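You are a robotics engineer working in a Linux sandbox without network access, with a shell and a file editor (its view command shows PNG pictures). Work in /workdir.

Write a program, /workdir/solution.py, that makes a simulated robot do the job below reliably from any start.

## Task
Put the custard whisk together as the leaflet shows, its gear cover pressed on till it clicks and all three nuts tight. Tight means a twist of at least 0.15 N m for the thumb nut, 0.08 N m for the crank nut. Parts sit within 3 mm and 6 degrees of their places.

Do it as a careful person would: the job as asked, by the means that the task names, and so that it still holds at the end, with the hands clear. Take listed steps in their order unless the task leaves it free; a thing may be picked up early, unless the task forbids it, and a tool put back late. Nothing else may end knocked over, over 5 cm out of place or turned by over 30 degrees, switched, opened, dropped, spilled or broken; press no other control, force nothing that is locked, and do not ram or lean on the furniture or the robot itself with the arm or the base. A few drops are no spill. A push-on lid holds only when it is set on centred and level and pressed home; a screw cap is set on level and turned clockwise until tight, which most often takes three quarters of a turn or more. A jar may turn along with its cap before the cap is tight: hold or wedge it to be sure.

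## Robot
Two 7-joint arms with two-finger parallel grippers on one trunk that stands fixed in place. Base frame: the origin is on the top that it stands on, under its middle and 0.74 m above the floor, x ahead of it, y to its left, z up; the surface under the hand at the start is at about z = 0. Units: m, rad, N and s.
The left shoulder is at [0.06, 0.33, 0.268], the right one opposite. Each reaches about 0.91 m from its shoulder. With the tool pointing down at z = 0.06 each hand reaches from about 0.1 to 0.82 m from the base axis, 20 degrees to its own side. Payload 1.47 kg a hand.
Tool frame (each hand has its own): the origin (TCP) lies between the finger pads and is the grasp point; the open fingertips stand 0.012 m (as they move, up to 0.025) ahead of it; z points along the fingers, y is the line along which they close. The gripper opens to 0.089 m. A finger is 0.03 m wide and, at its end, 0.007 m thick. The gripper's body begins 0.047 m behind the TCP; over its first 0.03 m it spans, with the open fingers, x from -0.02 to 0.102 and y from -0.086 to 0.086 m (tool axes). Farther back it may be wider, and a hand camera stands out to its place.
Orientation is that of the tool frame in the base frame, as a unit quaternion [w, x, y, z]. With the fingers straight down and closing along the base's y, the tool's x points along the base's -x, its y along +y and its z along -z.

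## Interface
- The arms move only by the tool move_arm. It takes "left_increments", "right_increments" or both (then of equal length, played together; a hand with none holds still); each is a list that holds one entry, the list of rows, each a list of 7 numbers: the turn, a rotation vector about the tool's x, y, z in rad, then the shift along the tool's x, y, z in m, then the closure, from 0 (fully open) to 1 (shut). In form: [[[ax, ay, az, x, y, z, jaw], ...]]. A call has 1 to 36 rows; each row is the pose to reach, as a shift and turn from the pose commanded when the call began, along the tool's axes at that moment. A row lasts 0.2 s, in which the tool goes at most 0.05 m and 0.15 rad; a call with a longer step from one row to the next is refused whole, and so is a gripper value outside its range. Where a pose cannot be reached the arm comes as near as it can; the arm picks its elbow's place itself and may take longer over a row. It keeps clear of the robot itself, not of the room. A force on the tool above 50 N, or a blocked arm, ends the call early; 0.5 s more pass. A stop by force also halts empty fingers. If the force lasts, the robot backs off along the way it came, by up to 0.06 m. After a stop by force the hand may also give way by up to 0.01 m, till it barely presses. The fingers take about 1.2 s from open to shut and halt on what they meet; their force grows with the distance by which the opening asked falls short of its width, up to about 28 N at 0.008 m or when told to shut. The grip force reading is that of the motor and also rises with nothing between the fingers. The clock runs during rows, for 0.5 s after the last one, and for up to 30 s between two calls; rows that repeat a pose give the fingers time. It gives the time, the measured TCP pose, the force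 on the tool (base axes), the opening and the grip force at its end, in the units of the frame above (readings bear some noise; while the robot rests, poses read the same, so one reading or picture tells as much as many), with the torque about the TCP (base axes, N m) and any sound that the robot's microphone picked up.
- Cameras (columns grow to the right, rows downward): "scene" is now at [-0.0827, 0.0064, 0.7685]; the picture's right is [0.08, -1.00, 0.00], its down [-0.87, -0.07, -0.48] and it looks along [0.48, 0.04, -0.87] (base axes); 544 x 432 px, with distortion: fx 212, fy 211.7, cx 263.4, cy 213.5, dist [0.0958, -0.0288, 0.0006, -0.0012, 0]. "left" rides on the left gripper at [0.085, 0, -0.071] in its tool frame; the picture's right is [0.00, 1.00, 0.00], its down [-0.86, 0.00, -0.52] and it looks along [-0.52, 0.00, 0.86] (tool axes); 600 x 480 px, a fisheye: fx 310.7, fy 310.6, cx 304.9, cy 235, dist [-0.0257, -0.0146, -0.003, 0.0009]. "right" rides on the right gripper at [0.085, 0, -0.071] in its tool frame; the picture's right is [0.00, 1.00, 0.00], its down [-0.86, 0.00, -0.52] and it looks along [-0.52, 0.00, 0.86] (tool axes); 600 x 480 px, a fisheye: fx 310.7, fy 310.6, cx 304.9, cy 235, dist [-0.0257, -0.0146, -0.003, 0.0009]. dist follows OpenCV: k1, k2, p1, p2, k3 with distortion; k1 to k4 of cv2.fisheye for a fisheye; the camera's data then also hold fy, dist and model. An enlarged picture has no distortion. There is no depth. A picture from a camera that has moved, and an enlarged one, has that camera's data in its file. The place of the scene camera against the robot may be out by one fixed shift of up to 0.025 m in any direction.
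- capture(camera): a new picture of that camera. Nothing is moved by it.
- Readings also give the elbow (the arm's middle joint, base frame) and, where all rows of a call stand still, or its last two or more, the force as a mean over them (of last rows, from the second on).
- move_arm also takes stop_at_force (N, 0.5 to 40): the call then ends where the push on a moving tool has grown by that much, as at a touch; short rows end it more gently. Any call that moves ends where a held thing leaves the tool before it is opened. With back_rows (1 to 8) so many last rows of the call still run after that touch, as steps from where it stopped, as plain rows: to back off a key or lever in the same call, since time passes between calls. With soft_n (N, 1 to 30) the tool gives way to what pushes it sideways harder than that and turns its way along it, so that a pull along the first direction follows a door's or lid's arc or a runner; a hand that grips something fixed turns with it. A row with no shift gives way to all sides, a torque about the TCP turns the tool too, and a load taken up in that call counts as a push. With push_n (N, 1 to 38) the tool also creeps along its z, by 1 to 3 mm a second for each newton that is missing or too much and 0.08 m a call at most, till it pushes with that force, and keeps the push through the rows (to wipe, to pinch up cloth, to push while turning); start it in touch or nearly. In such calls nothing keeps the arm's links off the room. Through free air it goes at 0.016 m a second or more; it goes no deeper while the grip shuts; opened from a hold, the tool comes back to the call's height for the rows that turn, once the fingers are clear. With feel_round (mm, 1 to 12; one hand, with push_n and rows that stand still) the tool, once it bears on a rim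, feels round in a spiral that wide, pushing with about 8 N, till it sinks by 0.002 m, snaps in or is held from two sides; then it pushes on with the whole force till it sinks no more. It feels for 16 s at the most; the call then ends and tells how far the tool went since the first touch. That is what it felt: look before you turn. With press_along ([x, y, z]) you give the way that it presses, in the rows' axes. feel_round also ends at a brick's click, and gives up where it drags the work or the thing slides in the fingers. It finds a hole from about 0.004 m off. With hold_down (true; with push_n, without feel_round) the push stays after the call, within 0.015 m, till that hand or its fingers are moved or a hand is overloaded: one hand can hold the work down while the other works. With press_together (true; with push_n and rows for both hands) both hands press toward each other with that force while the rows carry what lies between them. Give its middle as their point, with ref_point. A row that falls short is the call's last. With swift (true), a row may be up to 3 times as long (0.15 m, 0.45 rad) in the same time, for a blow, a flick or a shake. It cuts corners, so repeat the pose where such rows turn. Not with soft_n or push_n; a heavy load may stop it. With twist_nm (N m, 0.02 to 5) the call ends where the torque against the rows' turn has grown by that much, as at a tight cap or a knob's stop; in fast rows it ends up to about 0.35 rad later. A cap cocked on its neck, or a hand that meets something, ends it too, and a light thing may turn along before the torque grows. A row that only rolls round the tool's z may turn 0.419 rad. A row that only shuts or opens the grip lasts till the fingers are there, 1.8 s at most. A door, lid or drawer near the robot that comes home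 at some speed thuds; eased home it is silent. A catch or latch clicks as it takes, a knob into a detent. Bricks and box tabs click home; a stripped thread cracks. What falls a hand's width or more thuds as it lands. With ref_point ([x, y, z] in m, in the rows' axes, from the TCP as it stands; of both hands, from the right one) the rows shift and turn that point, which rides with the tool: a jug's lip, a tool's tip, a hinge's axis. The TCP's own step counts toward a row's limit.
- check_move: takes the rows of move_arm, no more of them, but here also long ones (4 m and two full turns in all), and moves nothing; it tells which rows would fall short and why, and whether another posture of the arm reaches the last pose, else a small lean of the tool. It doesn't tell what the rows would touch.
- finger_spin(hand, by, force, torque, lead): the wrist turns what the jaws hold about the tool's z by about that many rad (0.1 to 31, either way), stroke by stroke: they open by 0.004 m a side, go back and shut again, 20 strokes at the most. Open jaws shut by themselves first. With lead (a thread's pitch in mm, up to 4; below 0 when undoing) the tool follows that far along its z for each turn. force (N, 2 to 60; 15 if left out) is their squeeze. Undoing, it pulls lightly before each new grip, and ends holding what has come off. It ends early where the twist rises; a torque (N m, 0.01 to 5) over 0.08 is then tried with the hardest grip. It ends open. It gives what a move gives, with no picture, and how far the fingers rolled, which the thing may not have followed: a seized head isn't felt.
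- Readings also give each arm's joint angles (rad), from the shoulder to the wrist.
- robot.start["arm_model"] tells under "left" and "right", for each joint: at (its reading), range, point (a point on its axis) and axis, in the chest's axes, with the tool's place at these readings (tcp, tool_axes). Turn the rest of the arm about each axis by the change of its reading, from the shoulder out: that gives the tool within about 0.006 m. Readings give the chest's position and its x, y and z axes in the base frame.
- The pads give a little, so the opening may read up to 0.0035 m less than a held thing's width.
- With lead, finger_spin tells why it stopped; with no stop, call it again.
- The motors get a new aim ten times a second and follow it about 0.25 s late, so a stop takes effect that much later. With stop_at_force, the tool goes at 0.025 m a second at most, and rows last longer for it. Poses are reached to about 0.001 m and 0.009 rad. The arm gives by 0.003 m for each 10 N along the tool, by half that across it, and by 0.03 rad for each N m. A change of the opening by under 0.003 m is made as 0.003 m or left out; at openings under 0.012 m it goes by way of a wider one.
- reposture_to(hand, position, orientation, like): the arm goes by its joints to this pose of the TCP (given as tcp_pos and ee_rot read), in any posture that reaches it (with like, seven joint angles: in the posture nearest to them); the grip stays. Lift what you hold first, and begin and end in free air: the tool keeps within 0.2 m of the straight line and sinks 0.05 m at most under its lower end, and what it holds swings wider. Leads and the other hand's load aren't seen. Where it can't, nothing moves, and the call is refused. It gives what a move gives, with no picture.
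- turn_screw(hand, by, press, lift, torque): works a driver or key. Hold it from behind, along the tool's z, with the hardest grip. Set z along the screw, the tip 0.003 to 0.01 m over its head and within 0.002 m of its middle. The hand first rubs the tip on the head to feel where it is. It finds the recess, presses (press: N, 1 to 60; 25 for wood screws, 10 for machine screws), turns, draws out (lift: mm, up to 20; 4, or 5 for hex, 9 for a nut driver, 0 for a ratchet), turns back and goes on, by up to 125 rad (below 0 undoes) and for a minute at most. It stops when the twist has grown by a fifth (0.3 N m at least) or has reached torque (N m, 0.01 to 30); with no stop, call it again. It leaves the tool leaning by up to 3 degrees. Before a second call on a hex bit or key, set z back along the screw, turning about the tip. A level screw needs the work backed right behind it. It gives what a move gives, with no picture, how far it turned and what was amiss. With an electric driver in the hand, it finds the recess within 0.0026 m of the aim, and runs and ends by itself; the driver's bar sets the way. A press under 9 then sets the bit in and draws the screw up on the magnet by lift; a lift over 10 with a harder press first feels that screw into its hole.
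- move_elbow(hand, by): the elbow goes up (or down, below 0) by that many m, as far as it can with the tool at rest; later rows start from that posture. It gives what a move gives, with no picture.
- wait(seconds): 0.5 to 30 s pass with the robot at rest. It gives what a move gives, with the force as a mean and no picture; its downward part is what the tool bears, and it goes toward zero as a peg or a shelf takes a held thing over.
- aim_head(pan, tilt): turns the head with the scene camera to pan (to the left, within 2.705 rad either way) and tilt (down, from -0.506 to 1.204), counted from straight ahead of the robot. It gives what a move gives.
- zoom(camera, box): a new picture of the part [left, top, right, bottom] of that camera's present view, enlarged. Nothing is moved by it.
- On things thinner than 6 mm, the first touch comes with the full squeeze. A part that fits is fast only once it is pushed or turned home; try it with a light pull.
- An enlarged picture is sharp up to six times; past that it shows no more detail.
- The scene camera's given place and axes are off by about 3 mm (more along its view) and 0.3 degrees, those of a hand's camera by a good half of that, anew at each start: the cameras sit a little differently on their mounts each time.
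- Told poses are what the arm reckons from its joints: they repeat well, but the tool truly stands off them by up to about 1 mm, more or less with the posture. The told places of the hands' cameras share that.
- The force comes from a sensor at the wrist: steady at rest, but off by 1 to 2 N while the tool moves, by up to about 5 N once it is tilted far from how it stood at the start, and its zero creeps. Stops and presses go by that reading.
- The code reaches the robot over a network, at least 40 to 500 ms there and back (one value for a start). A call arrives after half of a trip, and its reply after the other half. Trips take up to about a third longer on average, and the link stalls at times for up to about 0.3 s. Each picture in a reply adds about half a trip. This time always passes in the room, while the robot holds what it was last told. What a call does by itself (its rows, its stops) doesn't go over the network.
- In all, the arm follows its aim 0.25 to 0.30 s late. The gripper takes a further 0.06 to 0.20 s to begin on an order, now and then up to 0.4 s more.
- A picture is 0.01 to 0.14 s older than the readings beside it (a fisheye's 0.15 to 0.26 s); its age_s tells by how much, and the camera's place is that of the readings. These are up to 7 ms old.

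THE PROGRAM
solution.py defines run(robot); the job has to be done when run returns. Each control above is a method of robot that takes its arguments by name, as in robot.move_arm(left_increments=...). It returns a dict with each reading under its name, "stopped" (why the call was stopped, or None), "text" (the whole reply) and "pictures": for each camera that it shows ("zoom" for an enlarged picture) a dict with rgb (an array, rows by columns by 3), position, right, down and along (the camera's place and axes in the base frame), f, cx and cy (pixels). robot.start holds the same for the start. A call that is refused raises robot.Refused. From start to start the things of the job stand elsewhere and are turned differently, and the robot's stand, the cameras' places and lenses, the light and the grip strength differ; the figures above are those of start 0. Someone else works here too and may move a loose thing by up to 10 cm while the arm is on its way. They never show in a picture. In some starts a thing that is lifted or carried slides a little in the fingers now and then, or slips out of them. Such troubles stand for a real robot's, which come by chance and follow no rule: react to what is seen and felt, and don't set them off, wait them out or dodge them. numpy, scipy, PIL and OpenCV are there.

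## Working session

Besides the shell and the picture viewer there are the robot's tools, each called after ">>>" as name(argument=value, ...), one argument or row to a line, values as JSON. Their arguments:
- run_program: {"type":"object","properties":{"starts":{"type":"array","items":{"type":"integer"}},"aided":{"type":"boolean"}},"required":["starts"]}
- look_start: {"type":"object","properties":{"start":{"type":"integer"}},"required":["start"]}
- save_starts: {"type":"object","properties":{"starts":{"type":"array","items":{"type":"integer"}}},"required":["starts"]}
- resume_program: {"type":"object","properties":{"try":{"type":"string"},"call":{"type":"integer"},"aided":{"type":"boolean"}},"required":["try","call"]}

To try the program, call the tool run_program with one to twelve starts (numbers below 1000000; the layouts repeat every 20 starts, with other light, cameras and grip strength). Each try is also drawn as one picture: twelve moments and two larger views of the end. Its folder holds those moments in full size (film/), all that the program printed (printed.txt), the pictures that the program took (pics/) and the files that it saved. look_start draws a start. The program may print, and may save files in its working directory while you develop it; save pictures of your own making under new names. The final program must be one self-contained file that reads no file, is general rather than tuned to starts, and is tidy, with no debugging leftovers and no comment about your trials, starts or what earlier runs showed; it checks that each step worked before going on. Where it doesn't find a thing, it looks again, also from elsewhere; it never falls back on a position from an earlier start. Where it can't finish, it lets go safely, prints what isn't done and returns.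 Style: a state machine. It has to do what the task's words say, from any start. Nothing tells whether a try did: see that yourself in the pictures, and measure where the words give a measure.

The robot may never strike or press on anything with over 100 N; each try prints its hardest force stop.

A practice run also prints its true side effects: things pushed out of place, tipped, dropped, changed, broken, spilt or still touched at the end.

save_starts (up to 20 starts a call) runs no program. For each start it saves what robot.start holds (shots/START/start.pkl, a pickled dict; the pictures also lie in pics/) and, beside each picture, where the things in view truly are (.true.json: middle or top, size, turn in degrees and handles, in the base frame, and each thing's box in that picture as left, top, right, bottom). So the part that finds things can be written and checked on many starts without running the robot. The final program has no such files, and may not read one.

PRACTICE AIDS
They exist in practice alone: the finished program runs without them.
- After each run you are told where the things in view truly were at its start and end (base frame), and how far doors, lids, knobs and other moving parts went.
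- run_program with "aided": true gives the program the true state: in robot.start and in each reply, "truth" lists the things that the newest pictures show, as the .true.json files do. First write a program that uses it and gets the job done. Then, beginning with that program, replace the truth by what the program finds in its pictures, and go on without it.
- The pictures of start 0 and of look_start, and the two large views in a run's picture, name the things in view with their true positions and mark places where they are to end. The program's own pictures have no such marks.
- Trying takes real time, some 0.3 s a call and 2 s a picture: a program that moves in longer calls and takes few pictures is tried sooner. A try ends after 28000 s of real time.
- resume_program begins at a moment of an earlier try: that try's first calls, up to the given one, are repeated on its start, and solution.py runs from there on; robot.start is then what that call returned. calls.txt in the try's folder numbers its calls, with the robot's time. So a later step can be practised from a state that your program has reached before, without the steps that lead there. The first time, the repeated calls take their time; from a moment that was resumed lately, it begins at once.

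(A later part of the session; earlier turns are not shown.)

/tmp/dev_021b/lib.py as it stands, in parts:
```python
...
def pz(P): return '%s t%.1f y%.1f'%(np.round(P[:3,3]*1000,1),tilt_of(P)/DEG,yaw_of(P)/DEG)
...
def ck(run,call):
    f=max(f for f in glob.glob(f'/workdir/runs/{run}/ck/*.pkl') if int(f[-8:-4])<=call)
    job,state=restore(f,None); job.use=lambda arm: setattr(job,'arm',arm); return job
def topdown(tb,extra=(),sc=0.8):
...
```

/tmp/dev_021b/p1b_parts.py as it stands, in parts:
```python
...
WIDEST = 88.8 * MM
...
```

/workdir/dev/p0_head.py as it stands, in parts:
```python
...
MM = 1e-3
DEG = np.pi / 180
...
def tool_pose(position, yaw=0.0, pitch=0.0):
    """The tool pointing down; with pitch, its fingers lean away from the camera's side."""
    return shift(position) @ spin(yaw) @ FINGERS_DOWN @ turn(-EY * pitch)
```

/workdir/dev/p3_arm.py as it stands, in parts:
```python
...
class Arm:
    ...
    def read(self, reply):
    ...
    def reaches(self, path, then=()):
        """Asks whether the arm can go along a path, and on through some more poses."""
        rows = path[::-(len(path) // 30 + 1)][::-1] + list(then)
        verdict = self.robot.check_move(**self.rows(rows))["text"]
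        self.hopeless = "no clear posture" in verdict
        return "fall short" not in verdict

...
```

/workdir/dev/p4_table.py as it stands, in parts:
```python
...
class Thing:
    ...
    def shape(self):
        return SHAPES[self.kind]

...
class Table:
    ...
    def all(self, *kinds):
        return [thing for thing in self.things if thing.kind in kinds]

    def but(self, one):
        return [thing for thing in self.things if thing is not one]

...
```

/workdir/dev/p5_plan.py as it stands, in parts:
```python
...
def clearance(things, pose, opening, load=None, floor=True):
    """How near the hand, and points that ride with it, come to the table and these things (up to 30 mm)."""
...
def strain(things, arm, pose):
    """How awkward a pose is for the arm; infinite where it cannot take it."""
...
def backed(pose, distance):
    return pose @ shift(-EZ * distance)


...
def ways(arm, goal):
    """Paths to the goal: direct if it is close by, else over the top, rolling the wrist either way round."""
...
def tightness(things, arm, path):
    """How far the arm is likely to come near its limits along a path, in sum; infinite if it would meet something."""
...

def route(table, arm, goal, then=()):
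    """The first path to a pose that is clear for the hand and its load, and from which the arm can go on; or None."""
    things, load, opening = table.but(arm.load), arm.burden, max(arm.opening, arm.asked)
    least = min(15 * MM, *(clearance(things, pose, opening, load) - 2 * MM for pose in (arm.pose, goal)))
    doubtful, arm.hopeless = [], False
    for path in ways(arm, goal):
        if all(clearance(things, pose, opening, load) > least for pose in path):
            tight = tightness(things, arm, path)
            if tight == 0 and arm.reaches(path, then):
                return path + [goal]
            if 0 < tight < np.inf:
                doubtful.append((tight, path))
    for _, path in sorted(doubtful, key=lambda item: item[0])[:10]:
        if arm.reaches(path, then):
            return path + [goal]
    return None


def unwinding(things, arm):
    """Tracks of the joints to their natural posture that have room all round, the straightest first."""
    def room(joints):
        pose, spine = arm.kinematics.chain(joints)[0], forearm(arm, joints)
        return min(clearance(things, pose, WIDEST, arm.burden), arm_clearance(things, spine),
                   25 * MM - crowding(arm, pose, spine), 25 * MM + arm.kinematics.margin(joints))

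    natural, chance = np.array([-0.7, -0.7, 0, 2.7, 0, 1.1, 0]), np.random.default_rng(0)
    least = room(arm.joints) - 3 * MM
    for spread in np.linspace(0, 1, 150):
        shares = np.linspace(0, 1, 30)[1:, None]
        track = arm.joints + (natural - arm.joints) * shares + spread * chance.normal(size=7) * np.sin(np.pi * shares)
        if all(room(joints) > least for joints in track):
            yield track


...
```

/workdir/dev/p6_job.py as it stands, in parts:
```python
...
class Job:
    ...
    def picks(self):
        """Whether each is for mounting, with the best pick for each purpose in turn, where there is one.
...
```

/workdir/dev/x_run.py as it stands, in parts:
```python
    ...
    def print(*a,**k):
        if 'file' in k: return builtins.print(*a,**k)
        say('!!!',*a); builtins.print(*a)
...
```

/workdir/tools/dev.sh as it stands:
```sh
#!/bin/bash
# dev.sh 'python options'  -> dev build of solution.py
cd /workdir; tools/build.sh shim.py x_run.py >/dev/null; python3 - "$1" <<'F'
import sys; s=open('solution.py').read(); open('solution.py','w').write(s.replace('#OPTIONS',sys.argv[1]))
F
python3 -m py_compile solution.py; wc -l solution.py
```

```bash
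cd /workdir; grep -E ' check ' runs/021_start58/log.txt | cut -c1-200 | head -4; grep -E 'at its end.*no clear posture' runs/024_start67/log.txt | cut -c1-250 | head -3
```

```text
[ 251] == check beater call 49
[ 367] == check beater call 72
[ 435] == check bridge call 94
[ 917] == check thumb nut call 139
[ 315] #367 check left hand would fall short: row 18, 19, 20, 21, 22 (row 18: joint 1 at its end (1 is at the shoulder); short by 0.028 m and 0.052 rad; no clear posture reaches the last pose from here; it does with the tool turned by [-0.244, 0.349,
[ 529] #439 check right hand would fall short: row 12, 13, 14, 15, 16, 17, 18, 19, 20, 21, 22, 23, 24, 25, 26, 27, 28, 29 (row 12: joint 2, 7 at its end (1 is at the shoulder); short by 0.008 m and 0.157 rad; no clear posture reaches the last pose fr
[ 532] #440 check right hand would fall short: row 12, 13, 14, 15, 16, 17, 18, 19, 20, 21, 22, 23, 24, 25, 26, 27, 28, 29 (row 12: joint 2, 7 at its end (1 is at the shoulder); short by 0.012 m and 0.262 rad; no clear posture reaches the last pose fr
```

```bash
cd /workdir; python3 - <<'E'
p='dev/p5_plan.py'; s=open(p).read()
old=s[s.index('def route(table, arm, goal, then=()):'):s.index('def unwinding(')]
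new='''def clear_ways(table, arm, goal):
    """Paths to a pose that are clear for the hand and its load; those that may be too tight for the arm come last."""
    things, load, opening = table.but(arm.load), arm.burden, max(arm.opening, arm.asked)
    least = min(15 * MM, *(clearance(things, pose, opening, load) - 2 * MM for pose in (arm.pose, goal)))
    doubtful = []
    for path in ways(arm, goal):
        if all(clearance(things, pose, opening, load) > least for pose in path):
            tight = tightness(things, arm, path)
            if tight == 0:
                yield path
            elif tight < np.inf:
                doubtful.append((tight, path))
    yield from (path for _, path in sorted(doubtful, key=lambda item: item[0])[:10])


def route(table, arm, goal, then=()):
    """The first clear path to a pose from which the arm can go on through some more; or None."""
    arm.hopeless = False
    for path in clear_ways(table, arm, goal):
        if arm.reaches(path, then):
            return path + [goal]
        if arm.hopeless:
            break
    return None


'''
s=s.replace(old,new); open(p,'w').write(s)
E
tools/dev.sh $'SPIN=31\nSTOP=lambda job,state: False'; rm -rf /tmp/dev_025; cp -r dev /tmp/dev_025; df -h /workdir | tail -1; du -sh runs
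```

```text
2379 solution.py
/dev/vda        252G   15G   67G  18% /
14G	runs
```

>>> run_program(
  starts=[79,87,60,61,62,65,68,77],
)

```text
start 79: the program ran to its end; ended at 1409 s after 381 calls; force stops 0; side effects: none; picture: runs/025_start79/film.png
truly, at the start (base frame, m): whisk jar middle [0.397, 0.01, 0.053], turned -100.0 degrees; whisk bridge middle [0.419, 0.393, 0.041], turned -177.0 degrees; beater middle [0.217, 0.357, 0.022], turned 2.0 degrees; small gear middle [0.27, -0.162, 0.016], turned -77.0 degrees; beater middle [0.331, 0.26, 0.025], turned -99.0 degrees; small gear middle [0.318, -0.293, 0.016], turned -143.0 degrees; large gear middle [0.355, -0.372, 0.028], turned 159.0 degrees; crank middle [0.466, -0.343, 0.03], turned 32.0 degrees; thumb nut middle [0.281, 0.185, 0.019], turned 95.0 degrees; thumb nut middle [0.263, 0.432, 0.012], turned -168.0 degrees; gear cover middle [0.424, -0.212, 0.023], turned -89.0 degrees; crank nut middle [0.407, -0.463, 0.008], turned 11.0 degrees; whisk leaflet middle [0.623, 0.021, 0.133], turned -92.0 degrees; gear board middle [0.36, -0.273, 0.005], turned -89.0 degrees; beater board middle [0.356, 0.29, 0.014], turned -81.0 degrees
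truly, at the end (base frame, m): whisk jar middle [0.397, 0.01, 0.053], turned -100.0 degrees; whisk bridge middle [0.397, 0.009, 0.113], turned 80.0 degrees; beater middle [0.403, 0.046, 0.061], turned -4.0 degrees; small gear middle [0.403, 0.046, 0.102], turned -100.0 degrees; beater middle [0.39, -0.027, 0.061], turned -106.0 degrees; small gear middle [0.39, -0.027, 0.102], turned -10.0 degrees; large gear middle [0.397, 0.009, 0.114], turned -160.0 degrees; crank middle [0.402, 0.035, 0.138], turned 80.0 degrees; thumb nut middle [0.382, -0.077, 0.101], turned 0.0 degrees; thumb nut middle [0.412, 0.096, 0.101], turned -25.0 degrees; gear cover middle [0.397, 0.009, 0.105], turned 80.0 degrees; crank nut middle [0.397, 0.009, 0.14], turned 113.0 degrees; gear board middle [0.36, -0.273, 0.005], turned -89.0 degrees; beater board middle [0.356, 0.29, 0.014], turned -81.0 degrees
thumb nut: the grasp does not suit it after all
The whisk is together.

start 87: the program ran to its end; ended at 1275 s after 328 calls; force stops 0; side effects: none; picture: runs/025_start87/film.png
truly, at the start (base frame, m): whisk jar middle [0.323, 0.048, 0.053], turned 12.0 degrees; whisk bridge middle [0.303, 0.499, 0.031], turned -2.0 degrees; beater middle [0.243, 0.252, 0.025], turned -142.0 degrees; small gear middle [0.277, -0.362, 0.012], turned -104.0 degrees; beater middle [0.358, 0.374, 0.025], turned -36.0 degrees; small gear middle [0.349, -0.2, 0.016], turned -1.0 degrees; large gear middle [0.253, -0.155, 0.026], turned -16.0 degrees; crank middle [0.438, -0.293, 0.03], turned 92.0 degrees; thumb nut middle [0.341, 0.199, 0.019], turned 147.0 degrees; thumb nut middle [0.487, 0.142, 0.009], turned -7.0 degrees; gear cover middle [0.445, -0.156, 0.023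], turned -90.0 degrees; crank nut middle [0.365, -0.135, 0.018], turned 56.0 degrees; gear board middle [0.38, -0.216, 0.005], turned -90.0 degrees; whisk leaflet middle [0.613, 0.05, 0.133], turned -90.0 degrees
truly, at the end (base frame, m): whisk jar middle [0.323, 0.049, 0.053], turned 11.0 degrees; whisk bridge middle [0.323, 0.049, 0.113], turned -168.0 degrees; beater middle [0.36, 0.056, 0.061], turned 97.0 degrees; small gear middle [0.359, 0.056, 0.102], turned -169.0 degrees; beater middle [0.286, 0.041, 0.061], turned -79.0 degrees; small gear middle [0.286, 0.041, 0.102], turned 11.0 degrees; large gear middle [0.323, 0.049, 0.114], turned -169.0 degrees; crank middle [0.297, 0.044, 0.138], turned -169.0 degrees; thumb nut middle [0.237, 0.031, 0.101], turned -24.0 degrees; thumb nut middle [0.409, 0.066, 0.101], turned 180.0 degrees; gear cover middle [0.323, 0.049, 0.105], turned -169.0 degrees; crank nut middle [0.323, 0.049, 0.14], turned 25.0 degrees; beater board middle [0.331, 0.333, 0.014], turned -91.0 degrees; gear board middle [0.38, -0.216, 0.005], turned -90.0 degrees
The whisk is together.

start 60: the program ran to its end; ended at 1324 s after 371 calls; force stops 0; side effects: none; picture: runs/025_start60/film.png
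truly, at the start (base frame, m): whisk jar middle [0.262, 0.065, 0.053], turned -32.0 degrees; whisk bridge middle [0.472, 0.322, 0.039], turned -4.0 degrees; beater middle [0.323, 0.432, 0.025], turned -105.0 degrees; small gear middle [0.245, -0.097, 0.012], turned 97.0 degrees; beater middle [0.268, 0.34, 0.061], turned 90.0 degrees; small gear middle [0.27, -0.207, 0.016], turned 109.0 degrees; large gear middle [0.286, -0.401, 0.023], turned -80.0 degrees; crank middle [0.138, -0.163, 0.027], turned -131.0 degrees; thumb nut middle [0.199, 0.488, 0.009], turned -151.0 degrees; thumb nut middle [0.39, 0.425, 0.019], turned 30.0 degrees; gear cover middle [0.399, -0.225, 0.023], turned 12.0 degrees; crank nut middle [0.48, -0.315, 0.008], turned 86.0 degrees; gear board middle [0.298, -0.234, 0.005], turned -76.0 degrees; whisk leaflet middle [0.563, 0.05, 0.133], turned -90.0 degrees; beater board middle [0.318, 0.325, 0.014], turned -90.0 degrees
truly, at the end (base frame, m): whisk jar middle [0.261, 0.066, 0.053], turned -32.0 degrees; whisk bridge middle [0.262, 0.066, 0.113], turned -32.0 degrees; beater middle [0.229, 0.086, 0.061], turned -129.0 degrees; small gear middle [0.229, 0.086, 0.102], turned -32.0 degrees; beater middle [0.293, 0.046, 0.061], turned 57.0 degrees; small gear middle [0.294, 0.046, 0.102], turned -123.0 degrees; large gear middle [0.262, 0.065, 0.114], turned 88.0 degrees; crank middle [0.24, 0.079, 0.138], turned 148.0 degrees; thumb nut middle [0.336, 0.019, 0.101], turned 87.0 degrees; thumb nut middle [0.187, 0.113, 0.101], turned 140.0 degrees; gear cover middle [0.262, 0.066, 0.105], turned 147.0 degrees; crank nut middle [0.262, 0.066, 0.14], turned 32.0 degrees; gear board middle [0.298, -0.234, 0.005], turned -76.0 degrees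; beater board middle [0.318, 0.325, 0.014], turned -90.0 degrees
The whisk is together.

start 61: the program ran to its end; ended at 1199 s after 363 calls; force stops 0; side effects: none; picture: runs/025_start61/film.png
truly, at the start (base frame, m): whisk jar middle [0.239, 0.089, 0.053], turned 12.0 degrees; whisk bridge middle [0.396, 0.477, 0.04], turned -9.0 degrees; beater middle [0.188, 0.239, 0.051], turned 164.0 degrees; small gear middle [0.08, -0.068, 0.006], turned 165.0 degrees; beater middle [0.23, 0.382, 0.061], turned 126.0 degrees; small gear middle [0.218, -0.124, 0.016], turned 96.0 degrees; large gear middle [0.341, -0.304, 0.028], turned -160.0 degrees; crank middle [0.303, -0.37, 0.02], turned -11.0 degrees; thumb nut middle [0.155, 0.473, 0.019], turned 96.0 degrees; thumb nut middle [0.205, 0.564, 0.009], turned 91.0 degrees; gear cover middle [0.328, -0.137, 0.023], turned 143.0 degrees; crank nut middle [0.409, -0.248, 0.008], turned 63.0 degrees; whisk leaflet middle [0.531, 0.098, 0.133], turned -89.0 degrees; thick washer middle [0.457, -0.085, 0.674], turned 90.0 degrees; clamp nut middle [0.387, -0.085, 0.68], turned 90.0 degrees; clamp nut middle [0.387, -0.15, 0.68], turned 90.0 degrees
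truly, at the end (base frame, m): whisk jar middle [0.239, 0.092, 0.053], turned 12.0 degrees; whisk bridge middle [0.239, 0.092, 0.113], turned 12.0 degrees; beater middle [0.275, 0.1, 0.061], turned -162.0 degrees; beater middle [0.202, 0.084, 0.061], turned 99.0 degrees; small gear middle [0.201, 0.084, 0.102], turned -80.0 degrees; crank middle [0.264, 0.097, 0.138], turned 13.0 degrees; thumb nut middle [0.153, 0.073, 0.101], turned 51.0 degrees; thumb nut middle [0.325, 0.11, 0.101], turned -8.0 degrees; gear cover middle [0.239, 0.092, 0.105], turned -168.0 degrees; crank nut middle [0.239, 0.092, 0.14], turned 87.0 degrees; beater board middle [0.265, 0.396, 0.014], turned -89.0 degrees; gear board middle [0.268, -0.175, 0.005], turned -90.0 degrees
beater: the beater is not where it was
The whisk is together.

start 62: the program ran to its end; ended at 1240 s after 345 calls; force stops 0; side effects: none; picture: runs/025_start62/film.png
truly, at the start (base frame, m): whisk jar middle [0.369, 0.054, 0.053], turned 90.0 degrees; whisk bridge middle [0.476, 0.401, 0.041], turned -145.0 degrees; beater middle [0.229, 0.266, 0.051], turned 136.0 degrees; small gear middle [0.286, -0.299, 0.016], turned -91.0 degrees; beater middle [0.315, 0.354, 0.061], turned 91.0 degrees; small gear middle [0.355, -0.259, 0.016], turned -35.0 degrees; large gear middle [0.524, -0.24, 0.018], turned -3.0 degrees; crank middle [0.369, -0.422, 0.02], turned -178.0 degrees; thumb nut middle [0.226, 0.385, 0.009], turned -19.0 degrees; thumb nut middle [0.256, 0.055, 0.009], turned 112.0 degrees; gear cover middle [0.234, -0.147, 0.022], turned -127.0 degrees; crank nut middle [0.459, -0.294, 0.018], turned -13.0 degrees; gear board middle [0.361, -0.226, 0.005], turned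 -89.0 degrees; whisk leaflet middle [0.615, 0.055, 0.133], turned -92.0 degrees; beater board middle [0.365, 0.34, 0.014], turned -89.0 degrees
truly, at the end (base frame, m): whisk jar middle [0.368, 0.054, 0.053], turned 90.0 degrees; whisk bridge middle [0.368, 0.053, 0.113], turned 90.0 degrees; beater middle [0.368, 0.016, 0.061], turned 88.0 degrees; small gear middle [0.368, 0.091, 0.102], turned -91.0 degrees; beater middle [0.368, 0.091, 0.061], turned 83.0 degrees; small gear middle [0.368, 0.016, 0.102], turned 0.0 degrees; large gear middle [0.368, 0.054, 0.114], turned -30.0 degrees; crank middle [0.368, 0.028, 0.138], turned -90.0 degrees; thumb nut middle [0.368, -0.034, 0.101], turned -141.0 degrees; thumb nut middle [0.368, 0.142, 0.101], turned 5.0 degrees; gear cover middle [0.368, 0.053, 0.105], turned 90.0 degrees; crank nut middle [0.368, 0.053, 0.14], turned 101.0 degrees; beater board middle [0.365, 0.34, 0.014], turned -89.0 degrees; gear board middle [0.361, -0.226, 0.005], turned -89.0 degrees
The whisk is together.

start 65: the program ran to its end; ended at 517 s after 172 calls; force stops 0; side effects: none; picture: runs/025_start65/film.png
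truly, at the start (base frame, m): whisk jar middle [0.371, 0.205, 0.053], turned -90.0 degrees; whisk bridge middle [0.468, 0.507, 0.04], turned -20.0 degrees; beater middle [0.237, 0.374, 0.025], turned 36.0 degrees; small gear middle [0.492, -0.192, 0.015], turned -36.0 degrees; beater middle [0.307, 0.412, 0.025], turned 60.0 degrees; small gear middle [0.318, -0.133, 0.016], turned 17.0 degrees; large gear middle [0.219, 0.11, 0.018], turned -163.0 degrees; crank middle [0.225, 0.003, 0.026], turned -168.0 degrees; thumb nut middle [0.222, 0.586, 0.019], turned -42.0 degrees; thumb nut middle [0.486, 0.261, 0.009], turned 24.0 degrees; gear cover middle [0.431, -0.057, 0.023], turned -102.0 degrees; crank nut middle [0.397, -0.171, 0.018], turned 72.0 degrees; gear board middle [0.368, -0.075, 0.005], turned -90.0 degrees; beater board middle [0.334, 0.468, 0.014], turned -86.0 degrees; whisk leaflet middle [0.622, 0.179, 0.133], turned -90.0 degrees
truly, at the end (base frame, m): whisk jar middle [0.37, 0.205, 0.053], turned -90.0 degrees; whisk bridge middle [0.371, 0.205, 0.113], turned -90.0 degrees; beater middle [0.371, 0.167, 0.061], turned -90.0 degrees; small gear middle [0.492, -0.192, 0.015], turned -36.0 degrees; beater middle [0.37, 0.242, 0.061], turned 165.0 degrees; small gear middle [0.318, -0.133, 0.016], turned 17.0 degrees; large gear middle [0.219, 0.11, 0.018], turned -163.0 degrees; crank middle [0.225, 0.003, 0.026], turned -168.0 degrees; thumb nut middle [0.371, 0.117, 0.101], turned -33.0 degrees; thumb nut middle [0.486, 0.261, 0.009], turned 24.0 degrees; gear cover middle [0.431, -0.057, 0.023], turned -102.0 degrees; crank nut middle [0.397, -0.171, 0.018], turned 72.0 degrees; beater board middle [0.334, 0.468, 0.014], turned -86.0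 degrees
thumb nut: there is no place to look from
thumb nut: there is no place to look from
thumb nut: there is no place to look from
thumb nut: there is no place to look from
thumb nut: there is no place to look from
thumb nut: there is no place to look from
thumb nut: there is no place to look from
thumb nut: there is no place to look from
thumb nut: there is no place to look from
thumb nut: there is no place to look from
thumb nut: there is no place to look from
thumb nut: there is no place to look from
thumb nut: there is no place to look from
Not done: thumb nut, small gear, small gear, large gear, cover, crank, crank nut

start 68: the program ran to its end; ended at 1295 s after 388 calls; force stops 0; side effects: none; picture: runs/025_start68/film.png
truly, at the start (base frame, m): whisk jar middle [0.413, 0.101, 0.053], turned -79.0 degrees; whisk bridge middle [0.51, 0.439, 0.04], turned -11.0 degrees; beater middle [0.417, 0.292, 0.025], turned 8.0 degrees; small gear middle [0.434, -0.309, 0.016], turned 69.0 degrees; beater middle [0.389, 0.35, 0.025], turned 8.0 degrees; small gear middle [0.339, -0.166, 0.016], turned 172.0 degrees; large gear middle [0.301, -0.281, 0.028], turned 78.0 degrees; crank middle [0.411, -0.124, 0.03], turned 80.0 degrees; thumb nut middle [0.52, 0.343, 0.009], turned 157.0 degrees; thumb nut middle [0.214, 0.256, 0.009], turned -91.0 degrees; gear cover middle [0.513, -0.213, 0.018], turned -87.0 degrees; crank nut middle [0.243, -0.068, 0.018], turned -163.0 degrees; gear board middle [0.368, -0.186, 0.005], turned -87.0 degrees; whisk leaflet middle [0.621, 0.087, 0.133], turned -90.0 degrees; beater board middle [0.368, 0.375, 0.014], turned -90.0 degrees
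truly, at the end (base frame, m): whisk jar middle [0.413, 0.1, 0.053], turned -78.0 degrees; whisk bridge middle [0.413, 0.099, 0.113], turned -78.0 degrees; beater middle [0.406, 0.137, 0.061], turned 18.0 degrees; small gear middle [0.421, 0.063, 0.102], turned -168.0 degrees; beater middle [0.421, 0.063, 0.061], turned 95.0 degrees; small gear middle [0.406, 0.136, 0.102], turned -78.0 degrees; large gear middle [0.413, 0.1, 0.114], turned 42.0 degrees; crank middle [0.408, 0.125, 0.138], turned 102.0 degrees; thumb nut middle [0.431, 0.014, 0.101], turned -61.0 degrees; thumb nut middle [0.395, 0.186, 0.101], turned -5.0 degrees; gear cover middle [0.413, 0.099, 0.105], turned 102.0 degrees; crank nut middle [0.413, 0.099, 0.14], turned -121.0 degrees; beater board middle [0.368, 0.375, 0.014], turned -90.0 degrees; gear board middle [0.368, -0.186, 0.005], turned -87.0 degrees
beater: it does not stay in line with its seat
crank: the right arm did not get where it was sent (stopped in row 1 (right hand): the held thing left the tool; the commanded pose is now the measured one)
crank: the crank is not where it was
The whisk is together.

start 77: the program ran to its end; ended at 1126 s after 330 calls; force stops 0; side effects: none; picture: runs/025_start77/film.png
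truly, at the start (base frame, m): whisk jar middle [0.31, 0.052, 0.053], turned 172.0 degrees; whisk bridge middle [0.451, 0.37, 0.04], turned -179.0 degrees; beater middle [0.485, 0.305, 0.051], turned 5.0 degrees; small gear middle [0.274, -0.145, 0.016], turned -106.0 degrees; beater middle [0.302, 0.277, 0.025], turned 39.0 degrees; small gear middle [0.285, -0.203, 0.016], turned -67.0 degrees; large gear middle [0.28, -0.398, 0.018], turned -15.0 degrees; crank middle [0.144, -0.179, 0.012], turned 82.0 degrees; thumb nut middle [0.163, -0.036, 0.009], turned -14.0 degrees; thumb nut middle [0.272, 0.484, 0.009], turned 157.0 degrees; gear cover middle [0.435, -0.258, 0.022], turned -32.0 degrees; crank nut middle [0.29, -0.097, 0.018], turned 136.0 degrees; whisk leaflet middle [0.567, 0.059, 0.133], turned -89.0 degrees; beater board middle [0.308, 0.316, 0.014], turned -92.0 degrees; gear board middle [0.309, -0.218, 0.005], turned -93.0 degrees
truly, at the end (base frame, m): whisk jar middle [0.309, 0.053, 0.053], turned 172.0 degrees; whisk bridge middle [0.31, 0.053, 0.113], turned 171.0 degrees; beater middle [0.347, 0.047, 0.061], turned -9.0 degrees; small gear middle [0.272, 0.058, 0.102], turned 172.0 degrees; beater middle [0.272, 0.058, 0.061], turned 86.0 degrees; small gear middle [0.346, 0.047, 0.102], turned 172.0 degrees; large gear middle [0.31, 0.052, 0.114], turned -9.0 degrees; crank middle [0.336, 0.048, 0.138], turned -9.0 degrees; thumb nut middle [0.222, 0.066, 0.101], turned 38.0 degrees; thumb nut middle [0.396, 0.04, 0.101], turned 32.0 degrees; gear cover middle [0.31, 0.053, 0.105], turned -9.0 degrees; crank nut middle [0.31, 0.053, 0.14], turned 85.0 degrees; gear board middle [0.309, -0.218, 0.005], turned -93.0 degrees; beater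 board middle [0.308, 0.316, 0.014], turned -92.0 degrees
The whisk is together.
```

```bash
cd /workdir; grep -v -E 'zoom' runs/025_start65/log.txt | cut -c1-200 | tail -100 | head -50; cat dev/lib.py; cat tools/tdrop.py
```

```text
[ 680]    held thumb nut [0.45] [372.5 118.4 120.9] t0.9 y75.2
[ 680]    grip change 1 [-0.42 -0.05  0.82] [ 0.18  0.13 -0.06]
[ 680]    whisk [0.67] [372.5 204.8   0.3] t0.5 y90.3
[ 680]    off by 2.31 mm 0.50 deg [ 0.71 -1.09 -1.91]
[ 680] == insert thumb nut call 141
[ 683] #142 L 4 {'stop_at_force': 8} dt2.8 [373.4 118.7 139.3] F [-0.3  0.1  0. ] M [-0.02 -0.04 -0.01] op24.4 q7 1.85 
[ 685] #143 L 2  dt1.5 [373.4 118.6 139.4] F [-0.3  0.1  0. ] M [-0.01 -0.04  0.  ] op24.4 q7 1.85 
[ 687] #144 L 10 {'stop_at_force': 7} dt2.5 [372.7 118.  134.6] F [-0.9  0.6  0.4] M [-0.07 -0.03  0.  ] op24.4 q7 1.84 ["stopped in row 6 (left hand): the force on the tool changed by as much as was 
[ 687]    height 12.6 lateral [-0.41 -0.21]
[ 690] #145 L 8 {'stop_at_force': 13} dt2.6 [373.  118.3 134.5] F [-0.9  0.8  1.3] M [-0.03 -0.02 -0.01] op24.4 q7 1.84 ["stopped in row 4 (left hand): the force on the tool changed by as much as was 
[ 690]    height 12.5 lateral [-0.11  0.09]
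[ 698] #147 L 3 {'push_n': 10, 'feel_round': 2.5, 'press_along': [0.01256664262151508, -0.006580701188947624, 0.9998993818705385]} dt5.6 [372.3 118.5 128.7] F [-0.7  0.9  0.1] M [-0.06 -0.02 -0.01] op
[ 700]    whisk [0.62] [371.7 204.4   0.1] t0.4 y90.7
[ 700]    height 7.0 lateral [-0.99  0.74]
[ 700] == screw thumb nut call 148
[ 703] #149 L 1  dt3.0 [372.3 118.5 128.7] F [-0.4  0.3 -0.2] M [-0.05 -0.06  0.  ] op33.7 q7 1.86 
[ 705] #150 L 2 {'stop_at_force': 8} dt1.7 [372.7 117.5 127.6] F [-0.4  0.3 -0.2] M [-0.04 -0.05 -0.01] op33.7 q7 1.87 
[ 706] #151 L 2  dt1.1 [373.2 117.4 127.6] F [-0.4  0.3 -0.1] M [-0.05 -0.05  0.  ] op33.7 q7 1.86 
[ 798] #152 L finger_spin {'by': 31.0, 'lead': 1.0, 'torque': 0.255} dt91.9 [370.5 116.8 124.8] F [-0.3  0.  -0.1] M [-0.01 -0.04 -0.01] op37.4 q7 -2.69 ['fingers rolled: 20.42', 'strokes: 7']
[ 798]    height 4.0 
[ 903] #153 L finger_spin {'by': 31.0, 'lead': 1.0, 'torque': 0.255} dt105.1 [370.5 116.7 123.3] F [-0.8  0.6 -0.4] M [-0.09 -0.11 -0.01] op37.7 q7 -2.68 ['fingers rolled: 15.708', 'strokes: 6']
[ 903]    height 2.5 
[ 950] #154 L finger_spin {'by': 31.0, 'lead': 1.0, 'torque': 0.255} dt46.9 [370.3 116.7 122.4] F [-0.7  0.6 -0.1] M [-0.1  -0.1  -0.01] op37.7 q7 -1.29 ['fingers rolled: 2.304', 'strokes: 3', 'stoppe
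[ 950]    height 1.6 the twist at the wrist rose to the torque asked for
[ 950] == release thumb nut call 154
[ 952] #155 L 1  dt2.4 [370.3 116.7 122.3] F [-0.5  0.7  0. ] M [-0.12 -0.07  0.  ] op33.7 q7 -1.29 
[ 955] #156 L 7  dt2.8 [369.9 115.7 182.7] F [-0.6  0.3 -0.5] M [-0.05 -0.08 -0.01] op33.7 q7 -1.31 
[ 955] == check thumb nut call 156
[ 959]    whisk [0.46] [371.2 204.6   0.3] t0.3 y89.9
[ 959]    seated thumb nut [0.35] [370.3 116.   93.4] t0.9 y-99.3
[ 959]    sits [ 1.3 -0.6  1. ] t0.6 y-0.7
[ 959] == choose thumb nut call 157
[ 959] == look thumb nut call 157
[ 960] !!! thumb nut: there is no place to look from
[ 960] == recover thumb nut call 157
[ 963] #158 wait {'seconds': 1} []
[ 965] #159 L 7 {'stop_at_force': 20} dt2.4 [369.8 115.2 222.4] F [-0.7  0.3 -0.3] M [-0.05 -0.1  -0.01] op33.7 q7 -1.31 
[ 965] == choose thumb nut call 159
[ 965] == look thumb nut call 159
[ 966] !!! thumb nut: there is no place to look from
[ 966] == recover thumb nut call 159
[ 968] #160 wait {'seconds': 1} []
[ 968] == choose thumb nut call 160
[ 968] == look thumb nut call 160
[ 968] !!! thumb nut: there is no place to look from
[ 968] == recover thumb nut call 160
[ 970] #161 wait {'seconds': 1} []
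[ 970] == choose thumb nut call 161
[ 970] == look thumb nut call 161
[ 971] !!! thumb nut: there is no place to look from
import pickle,sys,inspect,time,json,glob,os
for _f in sorted(glob.glob('/workdir/dev/p[0-9]*.py')): exec(compile(open(_f).read(),_f,'exec'))
def pz(P): return '%s t%.1f y%.1f'%(np.round(P[:3,3]*1000,1),tilt_of(P)/DEG,yaw_of(P)/DEG)
def load(run,n):
    d=pickle.load(open(f'/workdir/runs/{run}/views/{n:03d}.pkl','rb'))
    v=View(cv2.imdecode(d['png'],1),d['camera'],d['focal'],d['centre'],[(hand_shape(round(d['opening']*1000)),d['tool'])]); v.tool=d['tool']; v.side=d['side']; v.tag=d['tag']; v.opening=d['opening']; v.number=n; v.box=d.get('box',[0,0]); v.truth=d.get('truth')
    return v
def truth(s):
    T={}
    for c in ('scene','left','right'):
        for t in json.load(open(f'/workdir/shots/{s%20}/pics/000_{c}.true.json'))['things']: T[(t['name'],tuple(t['centre']))]=t
    return [t for t in T.values() if t['centre'][2]<0.5]
np.set_printoptions(precision=2,suppress=True,linewidth=170)
def mkview(p,fix=np.eye(4)):
    C=np.eye(4); C[:3,:3]=Rotation.from_matrix(np.c_[p['right'],p['down'],p['along']]).as_matrix(); C[:3,3]=p['position']
    return View(p['rgb'],C@fix,p['f'],[p['cx'],p['cy']])
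def draw(shape,pose,view,slip=(0,0),sc=1.0,crop=True,col=(0,255,0),im=None):
    idx,w,_=visible_edges(shape,pose,view,900); px,d=view.project(apply(pose,shape.points[idx]))
    if im is None: im=(255*(view.rgb[:,:,::-1]/255.)**0.7).astype(np.uint8).copy()
    if len(idx)==0: return im
    px=px+np.array(slip)*view.focal/d.mean()
    if crop:
        c=(px.min(0)+px.max(0))/2; r=(px.max(0)-px.min(0)).max()*0.56; N=int(400*sc); k=N/2/r
        im=cv2.warpAffine(im,np.array([[k,0,N/2-k*c[0]],[0,k,N/2-k*c[1]]]),(N,N),flags=cv2.INTER_CUBIC); px=(px-c)*k+N/2
    for p in px: cv2.circle(im,(int(p[0]*16),int(p[1]*16)),8,col,-1,cv2.LINE_AA,4)
    return im
def grid(ims,cols):
    H=max(i.shape[0] for i in ims); W=max(i.shape[1] for i in ims)
    M=np.zeros(((len(ims)+cols-1)//cols*H,cols*W,3),np.uint8)
    for k,i in enumerate(ims): M[k//cols*H:k//cols*H+i.shape[0],k%cols*W:k%cols*W+i.shape[1]]=i
    return M
def fitdims(fn,pose,views,free=None,init={},reach=(1.5,1,0.7,0.5,0.3,0.25),play=0.4,sig=1.5,fixpose=None,spacing=0.8):
    D={k:float(v.default) for k,v in inspect.signature(fn).parameters.items()}; D.update(init); D0=dict(D)
    free=list(D) if free is None else free
    slips=np.zeros((len(views),2)); n=6+2*len(views)+len(free)
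    for rc in reach:
      for rep in range(2):
        S=Shape(*fn(**D),spacing=spacing); dP=[]
        for k in free:
            S2=Shape(*fn(**{**D,k:D[k]+0.01}),spacing=50); de=(S2.ends-S.ends)[S.edge]/0.01
            dP.append(de[:,0]*(1-S.share)+de[:,1]*S.share)
        pivot=apply(pose,S.middle); Js=[];os_=[];ws=[]
        for k,v in enumerate(views):
            idx,w,_=visible_edges(S,pose,v,1200); P=apply(pose,S.points[idx]); px,nr,d=edge_normals(v,P,S.tangents[idx]@pose[:3,:3].T); sc=v.focal/d
            win=max(rc*MM*sc.mean(),2.2); o,c=match_edges(v,px+slips[k]*sc.mean(),nr,win)
            push=np.c_[nr,-(nr*(px-v.centre)/v.focal).sum(1)]@v.camera[:3,:3].T
            J=np.zeros((len(idx),n)); J[:,:6]=np.c_[push,np.cross(P-pivot,push)]; J[:,6+2*k:8+2*k]=nr
            for j,dp in enumerate(dP): J[:,6+2*len(views)+j]=((dp[idx]@pose[:3,:3].T)*push).sum(1)
            Js.append(J); os_.append(o/sc); ws.append(np.c_[w*c,np.full(len(w),0.35*win/sc.mean())])
        J=np.vstack(Js); o=np.concatenate(os_); w=np.vstack(ws)
        pr=np.r_[[1/0.01**2]*3,[1/0.2**2]*3,[1/(play*MM)**2]*(2*len(views)),[1/sig**2]*len(free)]
        state=np.r_[np.zeros(6),slips.ravel(),[D[k]-D0[k] for k in free]]; st=np.zeros(n)
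        for _ in range(4):
            W=200*w[:,0]/(w[:,1]**2+(o-J@st)**2); st=np.linalg.solve(np.diag(pr)+J.T@(J*W[:,None]),J.T@(o*W)-pr*state)
        pose=shift(pivot+st[:3])@turn(st[3:6])@shift(-pivot)@pose; slips+=st[6:6+2*len(views)].reshape(-1,2)
        for j,k in enumerate(free): D[k]+=st[6+2*len(views)+j]
    return D,pose,slips,Shape(*fn(**D),spacing=spacing)
def survey_views(run):
    V=[load(run,n) for n in range(len(glob.glob(f'/workdir/runs/{run}/views/*.pkl')))]
    S=[v for v in V if v.tag=='survey' and v.box[1]<100][:12]
    out=[stitched(*S[i:i+2]) for i in range(0,len(S),2)]
    for o,s in zip(out,S[::2]): o.side=s.side; o.tool=s.tool
    for side in ('left','right'):
        w=table_colour([o for o in out if o.side==side])
        for o in out:
            if o.side==side: o.white=w
    return out
def bgr(v): return (255*(v.rgb[:,:,::-1]/255.)**0.8).astype(np.uint8).copy()
def say(*a): print(*a)
TAG=['']; NCALL=[0]; NPIC=[0]
_s=open('/workdir/dev/x_run.py').read(); exec(_s[_s.index('CLS=lambda'):_s.index('def run(robot)')])
def ck(run,call):
    f=max(f for f in glob.glob(f'/workdir/runs/{run}/ck/*.pkl') if int(f[-8:-4])<=call)
    job,state=restore(f,None); job.use=lambda arm: setattr(job,'arm',arm); return job
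def topdown(tb,extra=(),sc=0.8):
    im=np.full((int(800*sc),int(1400*sc),3),255,np.uint8)
    to=lambda P:np.c_[(0.72-P[:,1])*1000*sc,(0.74-P[:,0])*1000*sc].astype(np.int32)
    for t in tb.things:
        if t.kind=='wall': continue
        for l in t.shape.lumps: cv2.polylines(im,[cv2.convexHull(to(apply(t.pose,l)))],True,(120,120,120) if t.kind in('board','leaflet','arm base','mast') else (0,0,0),1)
        cv2.putText(im,t.kind,tuple(to(t.middle[None])[0]),0,0.35,(0,0,200),1)
    for pose,op in extra:
        for l in hand_shape(round(op*1000)).lumps: cv2.polylines(im,[cv2.convexHull(to(apply(pose,l)))],True,(200,0,0),1)
    return im
class FR:
    def __init__(s,st): s.start=st
def surveyed(run):
    f=f'/tmp/surv_{run}.pkl'; s=int(run.split('start')[1]); job=Job(FR(pickle.load(open(f'/workdir/shots/{s%20}/start.pkl','rb'))))
    if os.path.exists(f): job.table.things=[Thing(*t) for t in pickle.load(open(f,'rb'))]
    else:
        V=survey_views(run); job.table.find_fixtures(V)
        for k in KINDS: job.table.find(k,V)
        pickle.dump([(t.kind,t.pose,t.score) for t in job.table.things],open(f,'wb'))
    job.use=lambda arm: setattr(job,'arm',arm); return job
# tdrop.py run call kind tilt n [x y]: can a part lying so be brought to its seat? (planner only)
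exec(open('/workdir/dev/lib.py').read())
cv2.setNumThreads(1)
say=lambda *a:0
run,call,kind,tilt,n=sys.argv[1],int(sys.argv[2]),sys.argv[3],float(sys.argv[4]),int(sys.argv[5])
rng=np.random.default_rng(1); ok=0
for k in range(n):
    job=ck(run,call); tb=job.table
    for a in job.arms: a.refused=[]
    th=job.thing=(tb.loose(kind) or tb.all(kind))[-1]; job.step=[s for s in job.steps if s.kind==kind][-1]; th.seat=None; th.looks=[]
    while True:
        xy=[float(v) for v in sys.argv[6:8]] or [rng.uniform(0.1,0.55),rng.uniform(-0.5,0.55)]
        R=spin(rng.uniform(0,6.28))@(turn(EX*tilt*DEG) if kind=='crank' and tilt==90 else turn(EY*tilt*DEG))
        p=np.r_[xy,0]; fl=max(tb.floor(p+q) for q in circle(0.6*th.shape.radius,0,8))
        th.pose=shift(p+EZ*(fl-apply(R,th.shape.corners-th.shape.middle)[:,2].min()))@R@shift(-th.shape.middle)
        if all(o.shape.distance(apply(inverse(o.pose),apply(th.pose,th.shape.skin)))>2*MM for o in tb.but(th) if o.kind!='board') and norm(p[:2]-tb.jar.pose[:2,3])>0.08: break
    out='%s at %s y%.0f:'%(kind,np.round(th.middle[:2]*1000),yaw_of(R)/DEG if tilt<1 else np.arctan2(R[1,2],R[0,2])/DEG); t=time.time()
    for rnd in range(4):
        try: job.plan()
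        except Trouble as e: out+=' FAIL'; break
        if job.fitting: out+=' fit(%s)'%job.arm.side[0]; ok+=1; break
        g=job.grasp; c,place=plan_put_down(tb,job.arm,th,g.grip,g.width+RELEASE,list(itertools.product([*better_tilts(th),AS_IT_IS],(False,True))),free_spots(tb,th,job.arm)); th.pose=place@g.grip; tl=tilt_of(th.pose)/DEG
        out+=' %s%s w%.0f p%.0f->t%.0f'%(job.arm.side[0],' bulk'*int(g.pinch.play!=4.5),g.width/MM,np.arctan2(-g.grip[0,2],-g.grip[2,2])/DEG,tl)
        if tl<60 and g.pinch.play==4.5: th.pose=placed(spin(yaw_of(th.pose)),[*th.middle[:2],tb.floor(th.middle)])
        elif 'nut' in kind and tl<120:
            m=th.middle; R2=turn(swing(th.pose[:3,2],th.pose[:3,2]*[1,1,0]))@placed(th.pose,[0,0,0])
            th.pose=shift([*m[:2],tb.floor(m)-apply(R2,th.shape.corners-th.shape.middle)[:,2].min()])@R2@shift(-th.shape.middle)
    print(out,'%.0fs'%(time.time()-t),flush=True)
print('ok',ok,'of',n)
```

View /workdir/runs/025_start65/film.png

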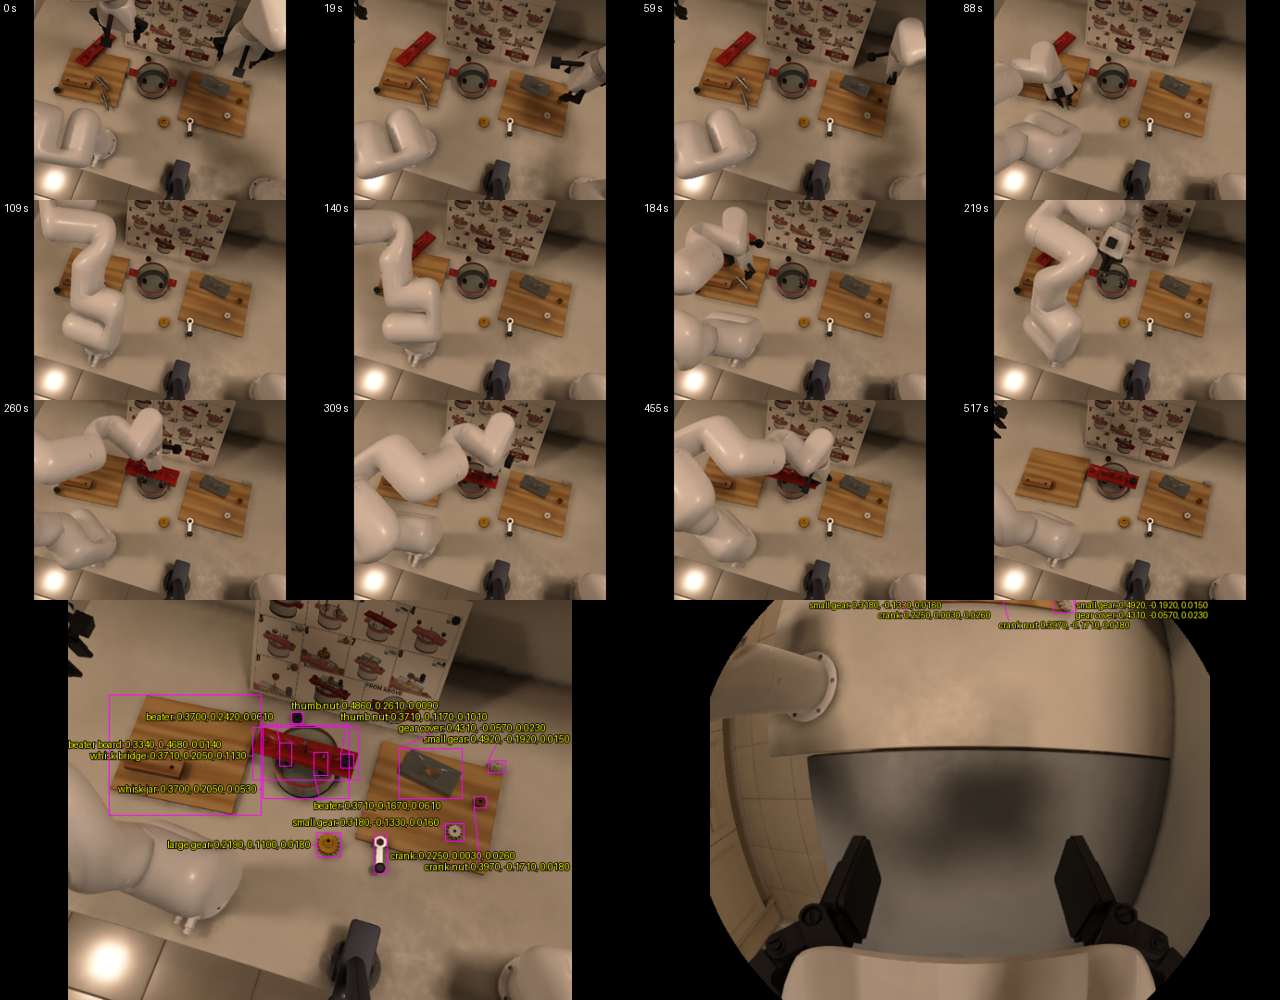

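```bash
cd /workdir; cat > /tmp/t65.py <<'E'
exec(open('/workdir/dev/lib.py').read())
job=ck('025_start65',157); th=job.thing; tb=job.table
print(th.kind,pz(th.pose),[ (t.kind,pz(t.pose)) for t in tb.things if t.kind in('leaflet','wall','jar')])
for d in (0.085+0.5*th.shape.radius,0.13,0.16):
  print('dist',d)
  for pitch in (10,-20,35):
    row=[]
    for yaw in range(0,360,30):
        tool=backed(tool_pose(th.middle,yaw*DEG,pitch*DEG),d)
        c=clearance(tb.things,tool,WIDEST)
        row.append('%3.0f/%s'%(c/MM,'/'.join('%.1f'%strain(tb.things,a,tool) for a in job.arms[:1])))
    print(pitch,' '.join(row))
for p in job.picks(): print(p[0],p[1].side,p[2].cost,p[2].opening,pz(th.pose@p[2].pose))
cv2.imwrite('/workdir/v/a.png',topdown(tb))
E
OMP_NUM_THREADS=1 python3 /tmp/t65.py
```

```text
thumb nut [486.2 260.9  -0.7] t0.6 y0.8 [('leaflet', '[522.3 178.    0.8] t0.1 y1.5'), ('wall', '[722.3   0.    0. ] t0.0 y0.0'), ('jar', '[371.2 204.6   0.3] t0.3 y89.9')]
dist 0.09241923176616017
10   6/1.2  -5/0.5   9/0.4   4/0.3   4/0.3 -24/0.3 -21/0.3 -25/0.3  -1/0.3  13/0.4   7/0.4   4/0.6
-20  17/inf   1/0.5  -0/0.3  17/0.3   7/0.5  -1/0.9   3/1.2  13/0.6  -1/0.4  -1/0.3   0/0.4   1/0.9
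35 -10/1.3 -24/0.6 -22/0.3  -3/0.2 -44/0.2 -64/inf -55/inf -59/inf -29/0.2   7/0.3  -1/0.5  -8/1.0
dist 0.13
10  27/1.1  25/0.4  27/0.4  30/0.3  18/0.3 -12/0.3  -9/0.2 -13/0.3  13/0.3  30/0.3  27/0.4  30/0.5
-20  22/inf   8/0.5  10/0.3  30/0.3  21/0.4  19/0.7  30/0.8  19/0.5  19/0.4  30/0.3  12/0.4   8/0.9
35  -5/2.1   1/0.6  -8/0.3  15/0.2 -39/0.2 -48/inf -44/inf -42/inf -19/0.2  21/0.3   6/0.4   1/1.2
dist 0.16
10  30/1.1  30/0.4  30/0.3  30/0.3  30/0.3  -2/0.2   0/0.2  -3/0.2  25/0.3  30/0.3  30/0.4  30/0.5
-20  27/inf  13/0.4  19/0.3  30/0.3  30/0.4  30/0.6  30/0.7  30/0.5  30/0.3  30/0.3  21/0.4  13/0.9
35  -0/inf  12/0.6  10/0.3  30/0.2 -35/0.2 -46/inf -36/inf -40/inf -15/0.2  30/0.3  30/0.4  14/1.4
False left 1.7161566846876144 0.0427 [485.  267.9  30.5] t160.3 y-79.6
False left 1.7161566846876144 0.0427 [485.  267.9  30.5] t160.3 y-79.6
False left 1.7161566846876144 0.0427 [485.  267.9  30.5] t160.3 y-79.6
```

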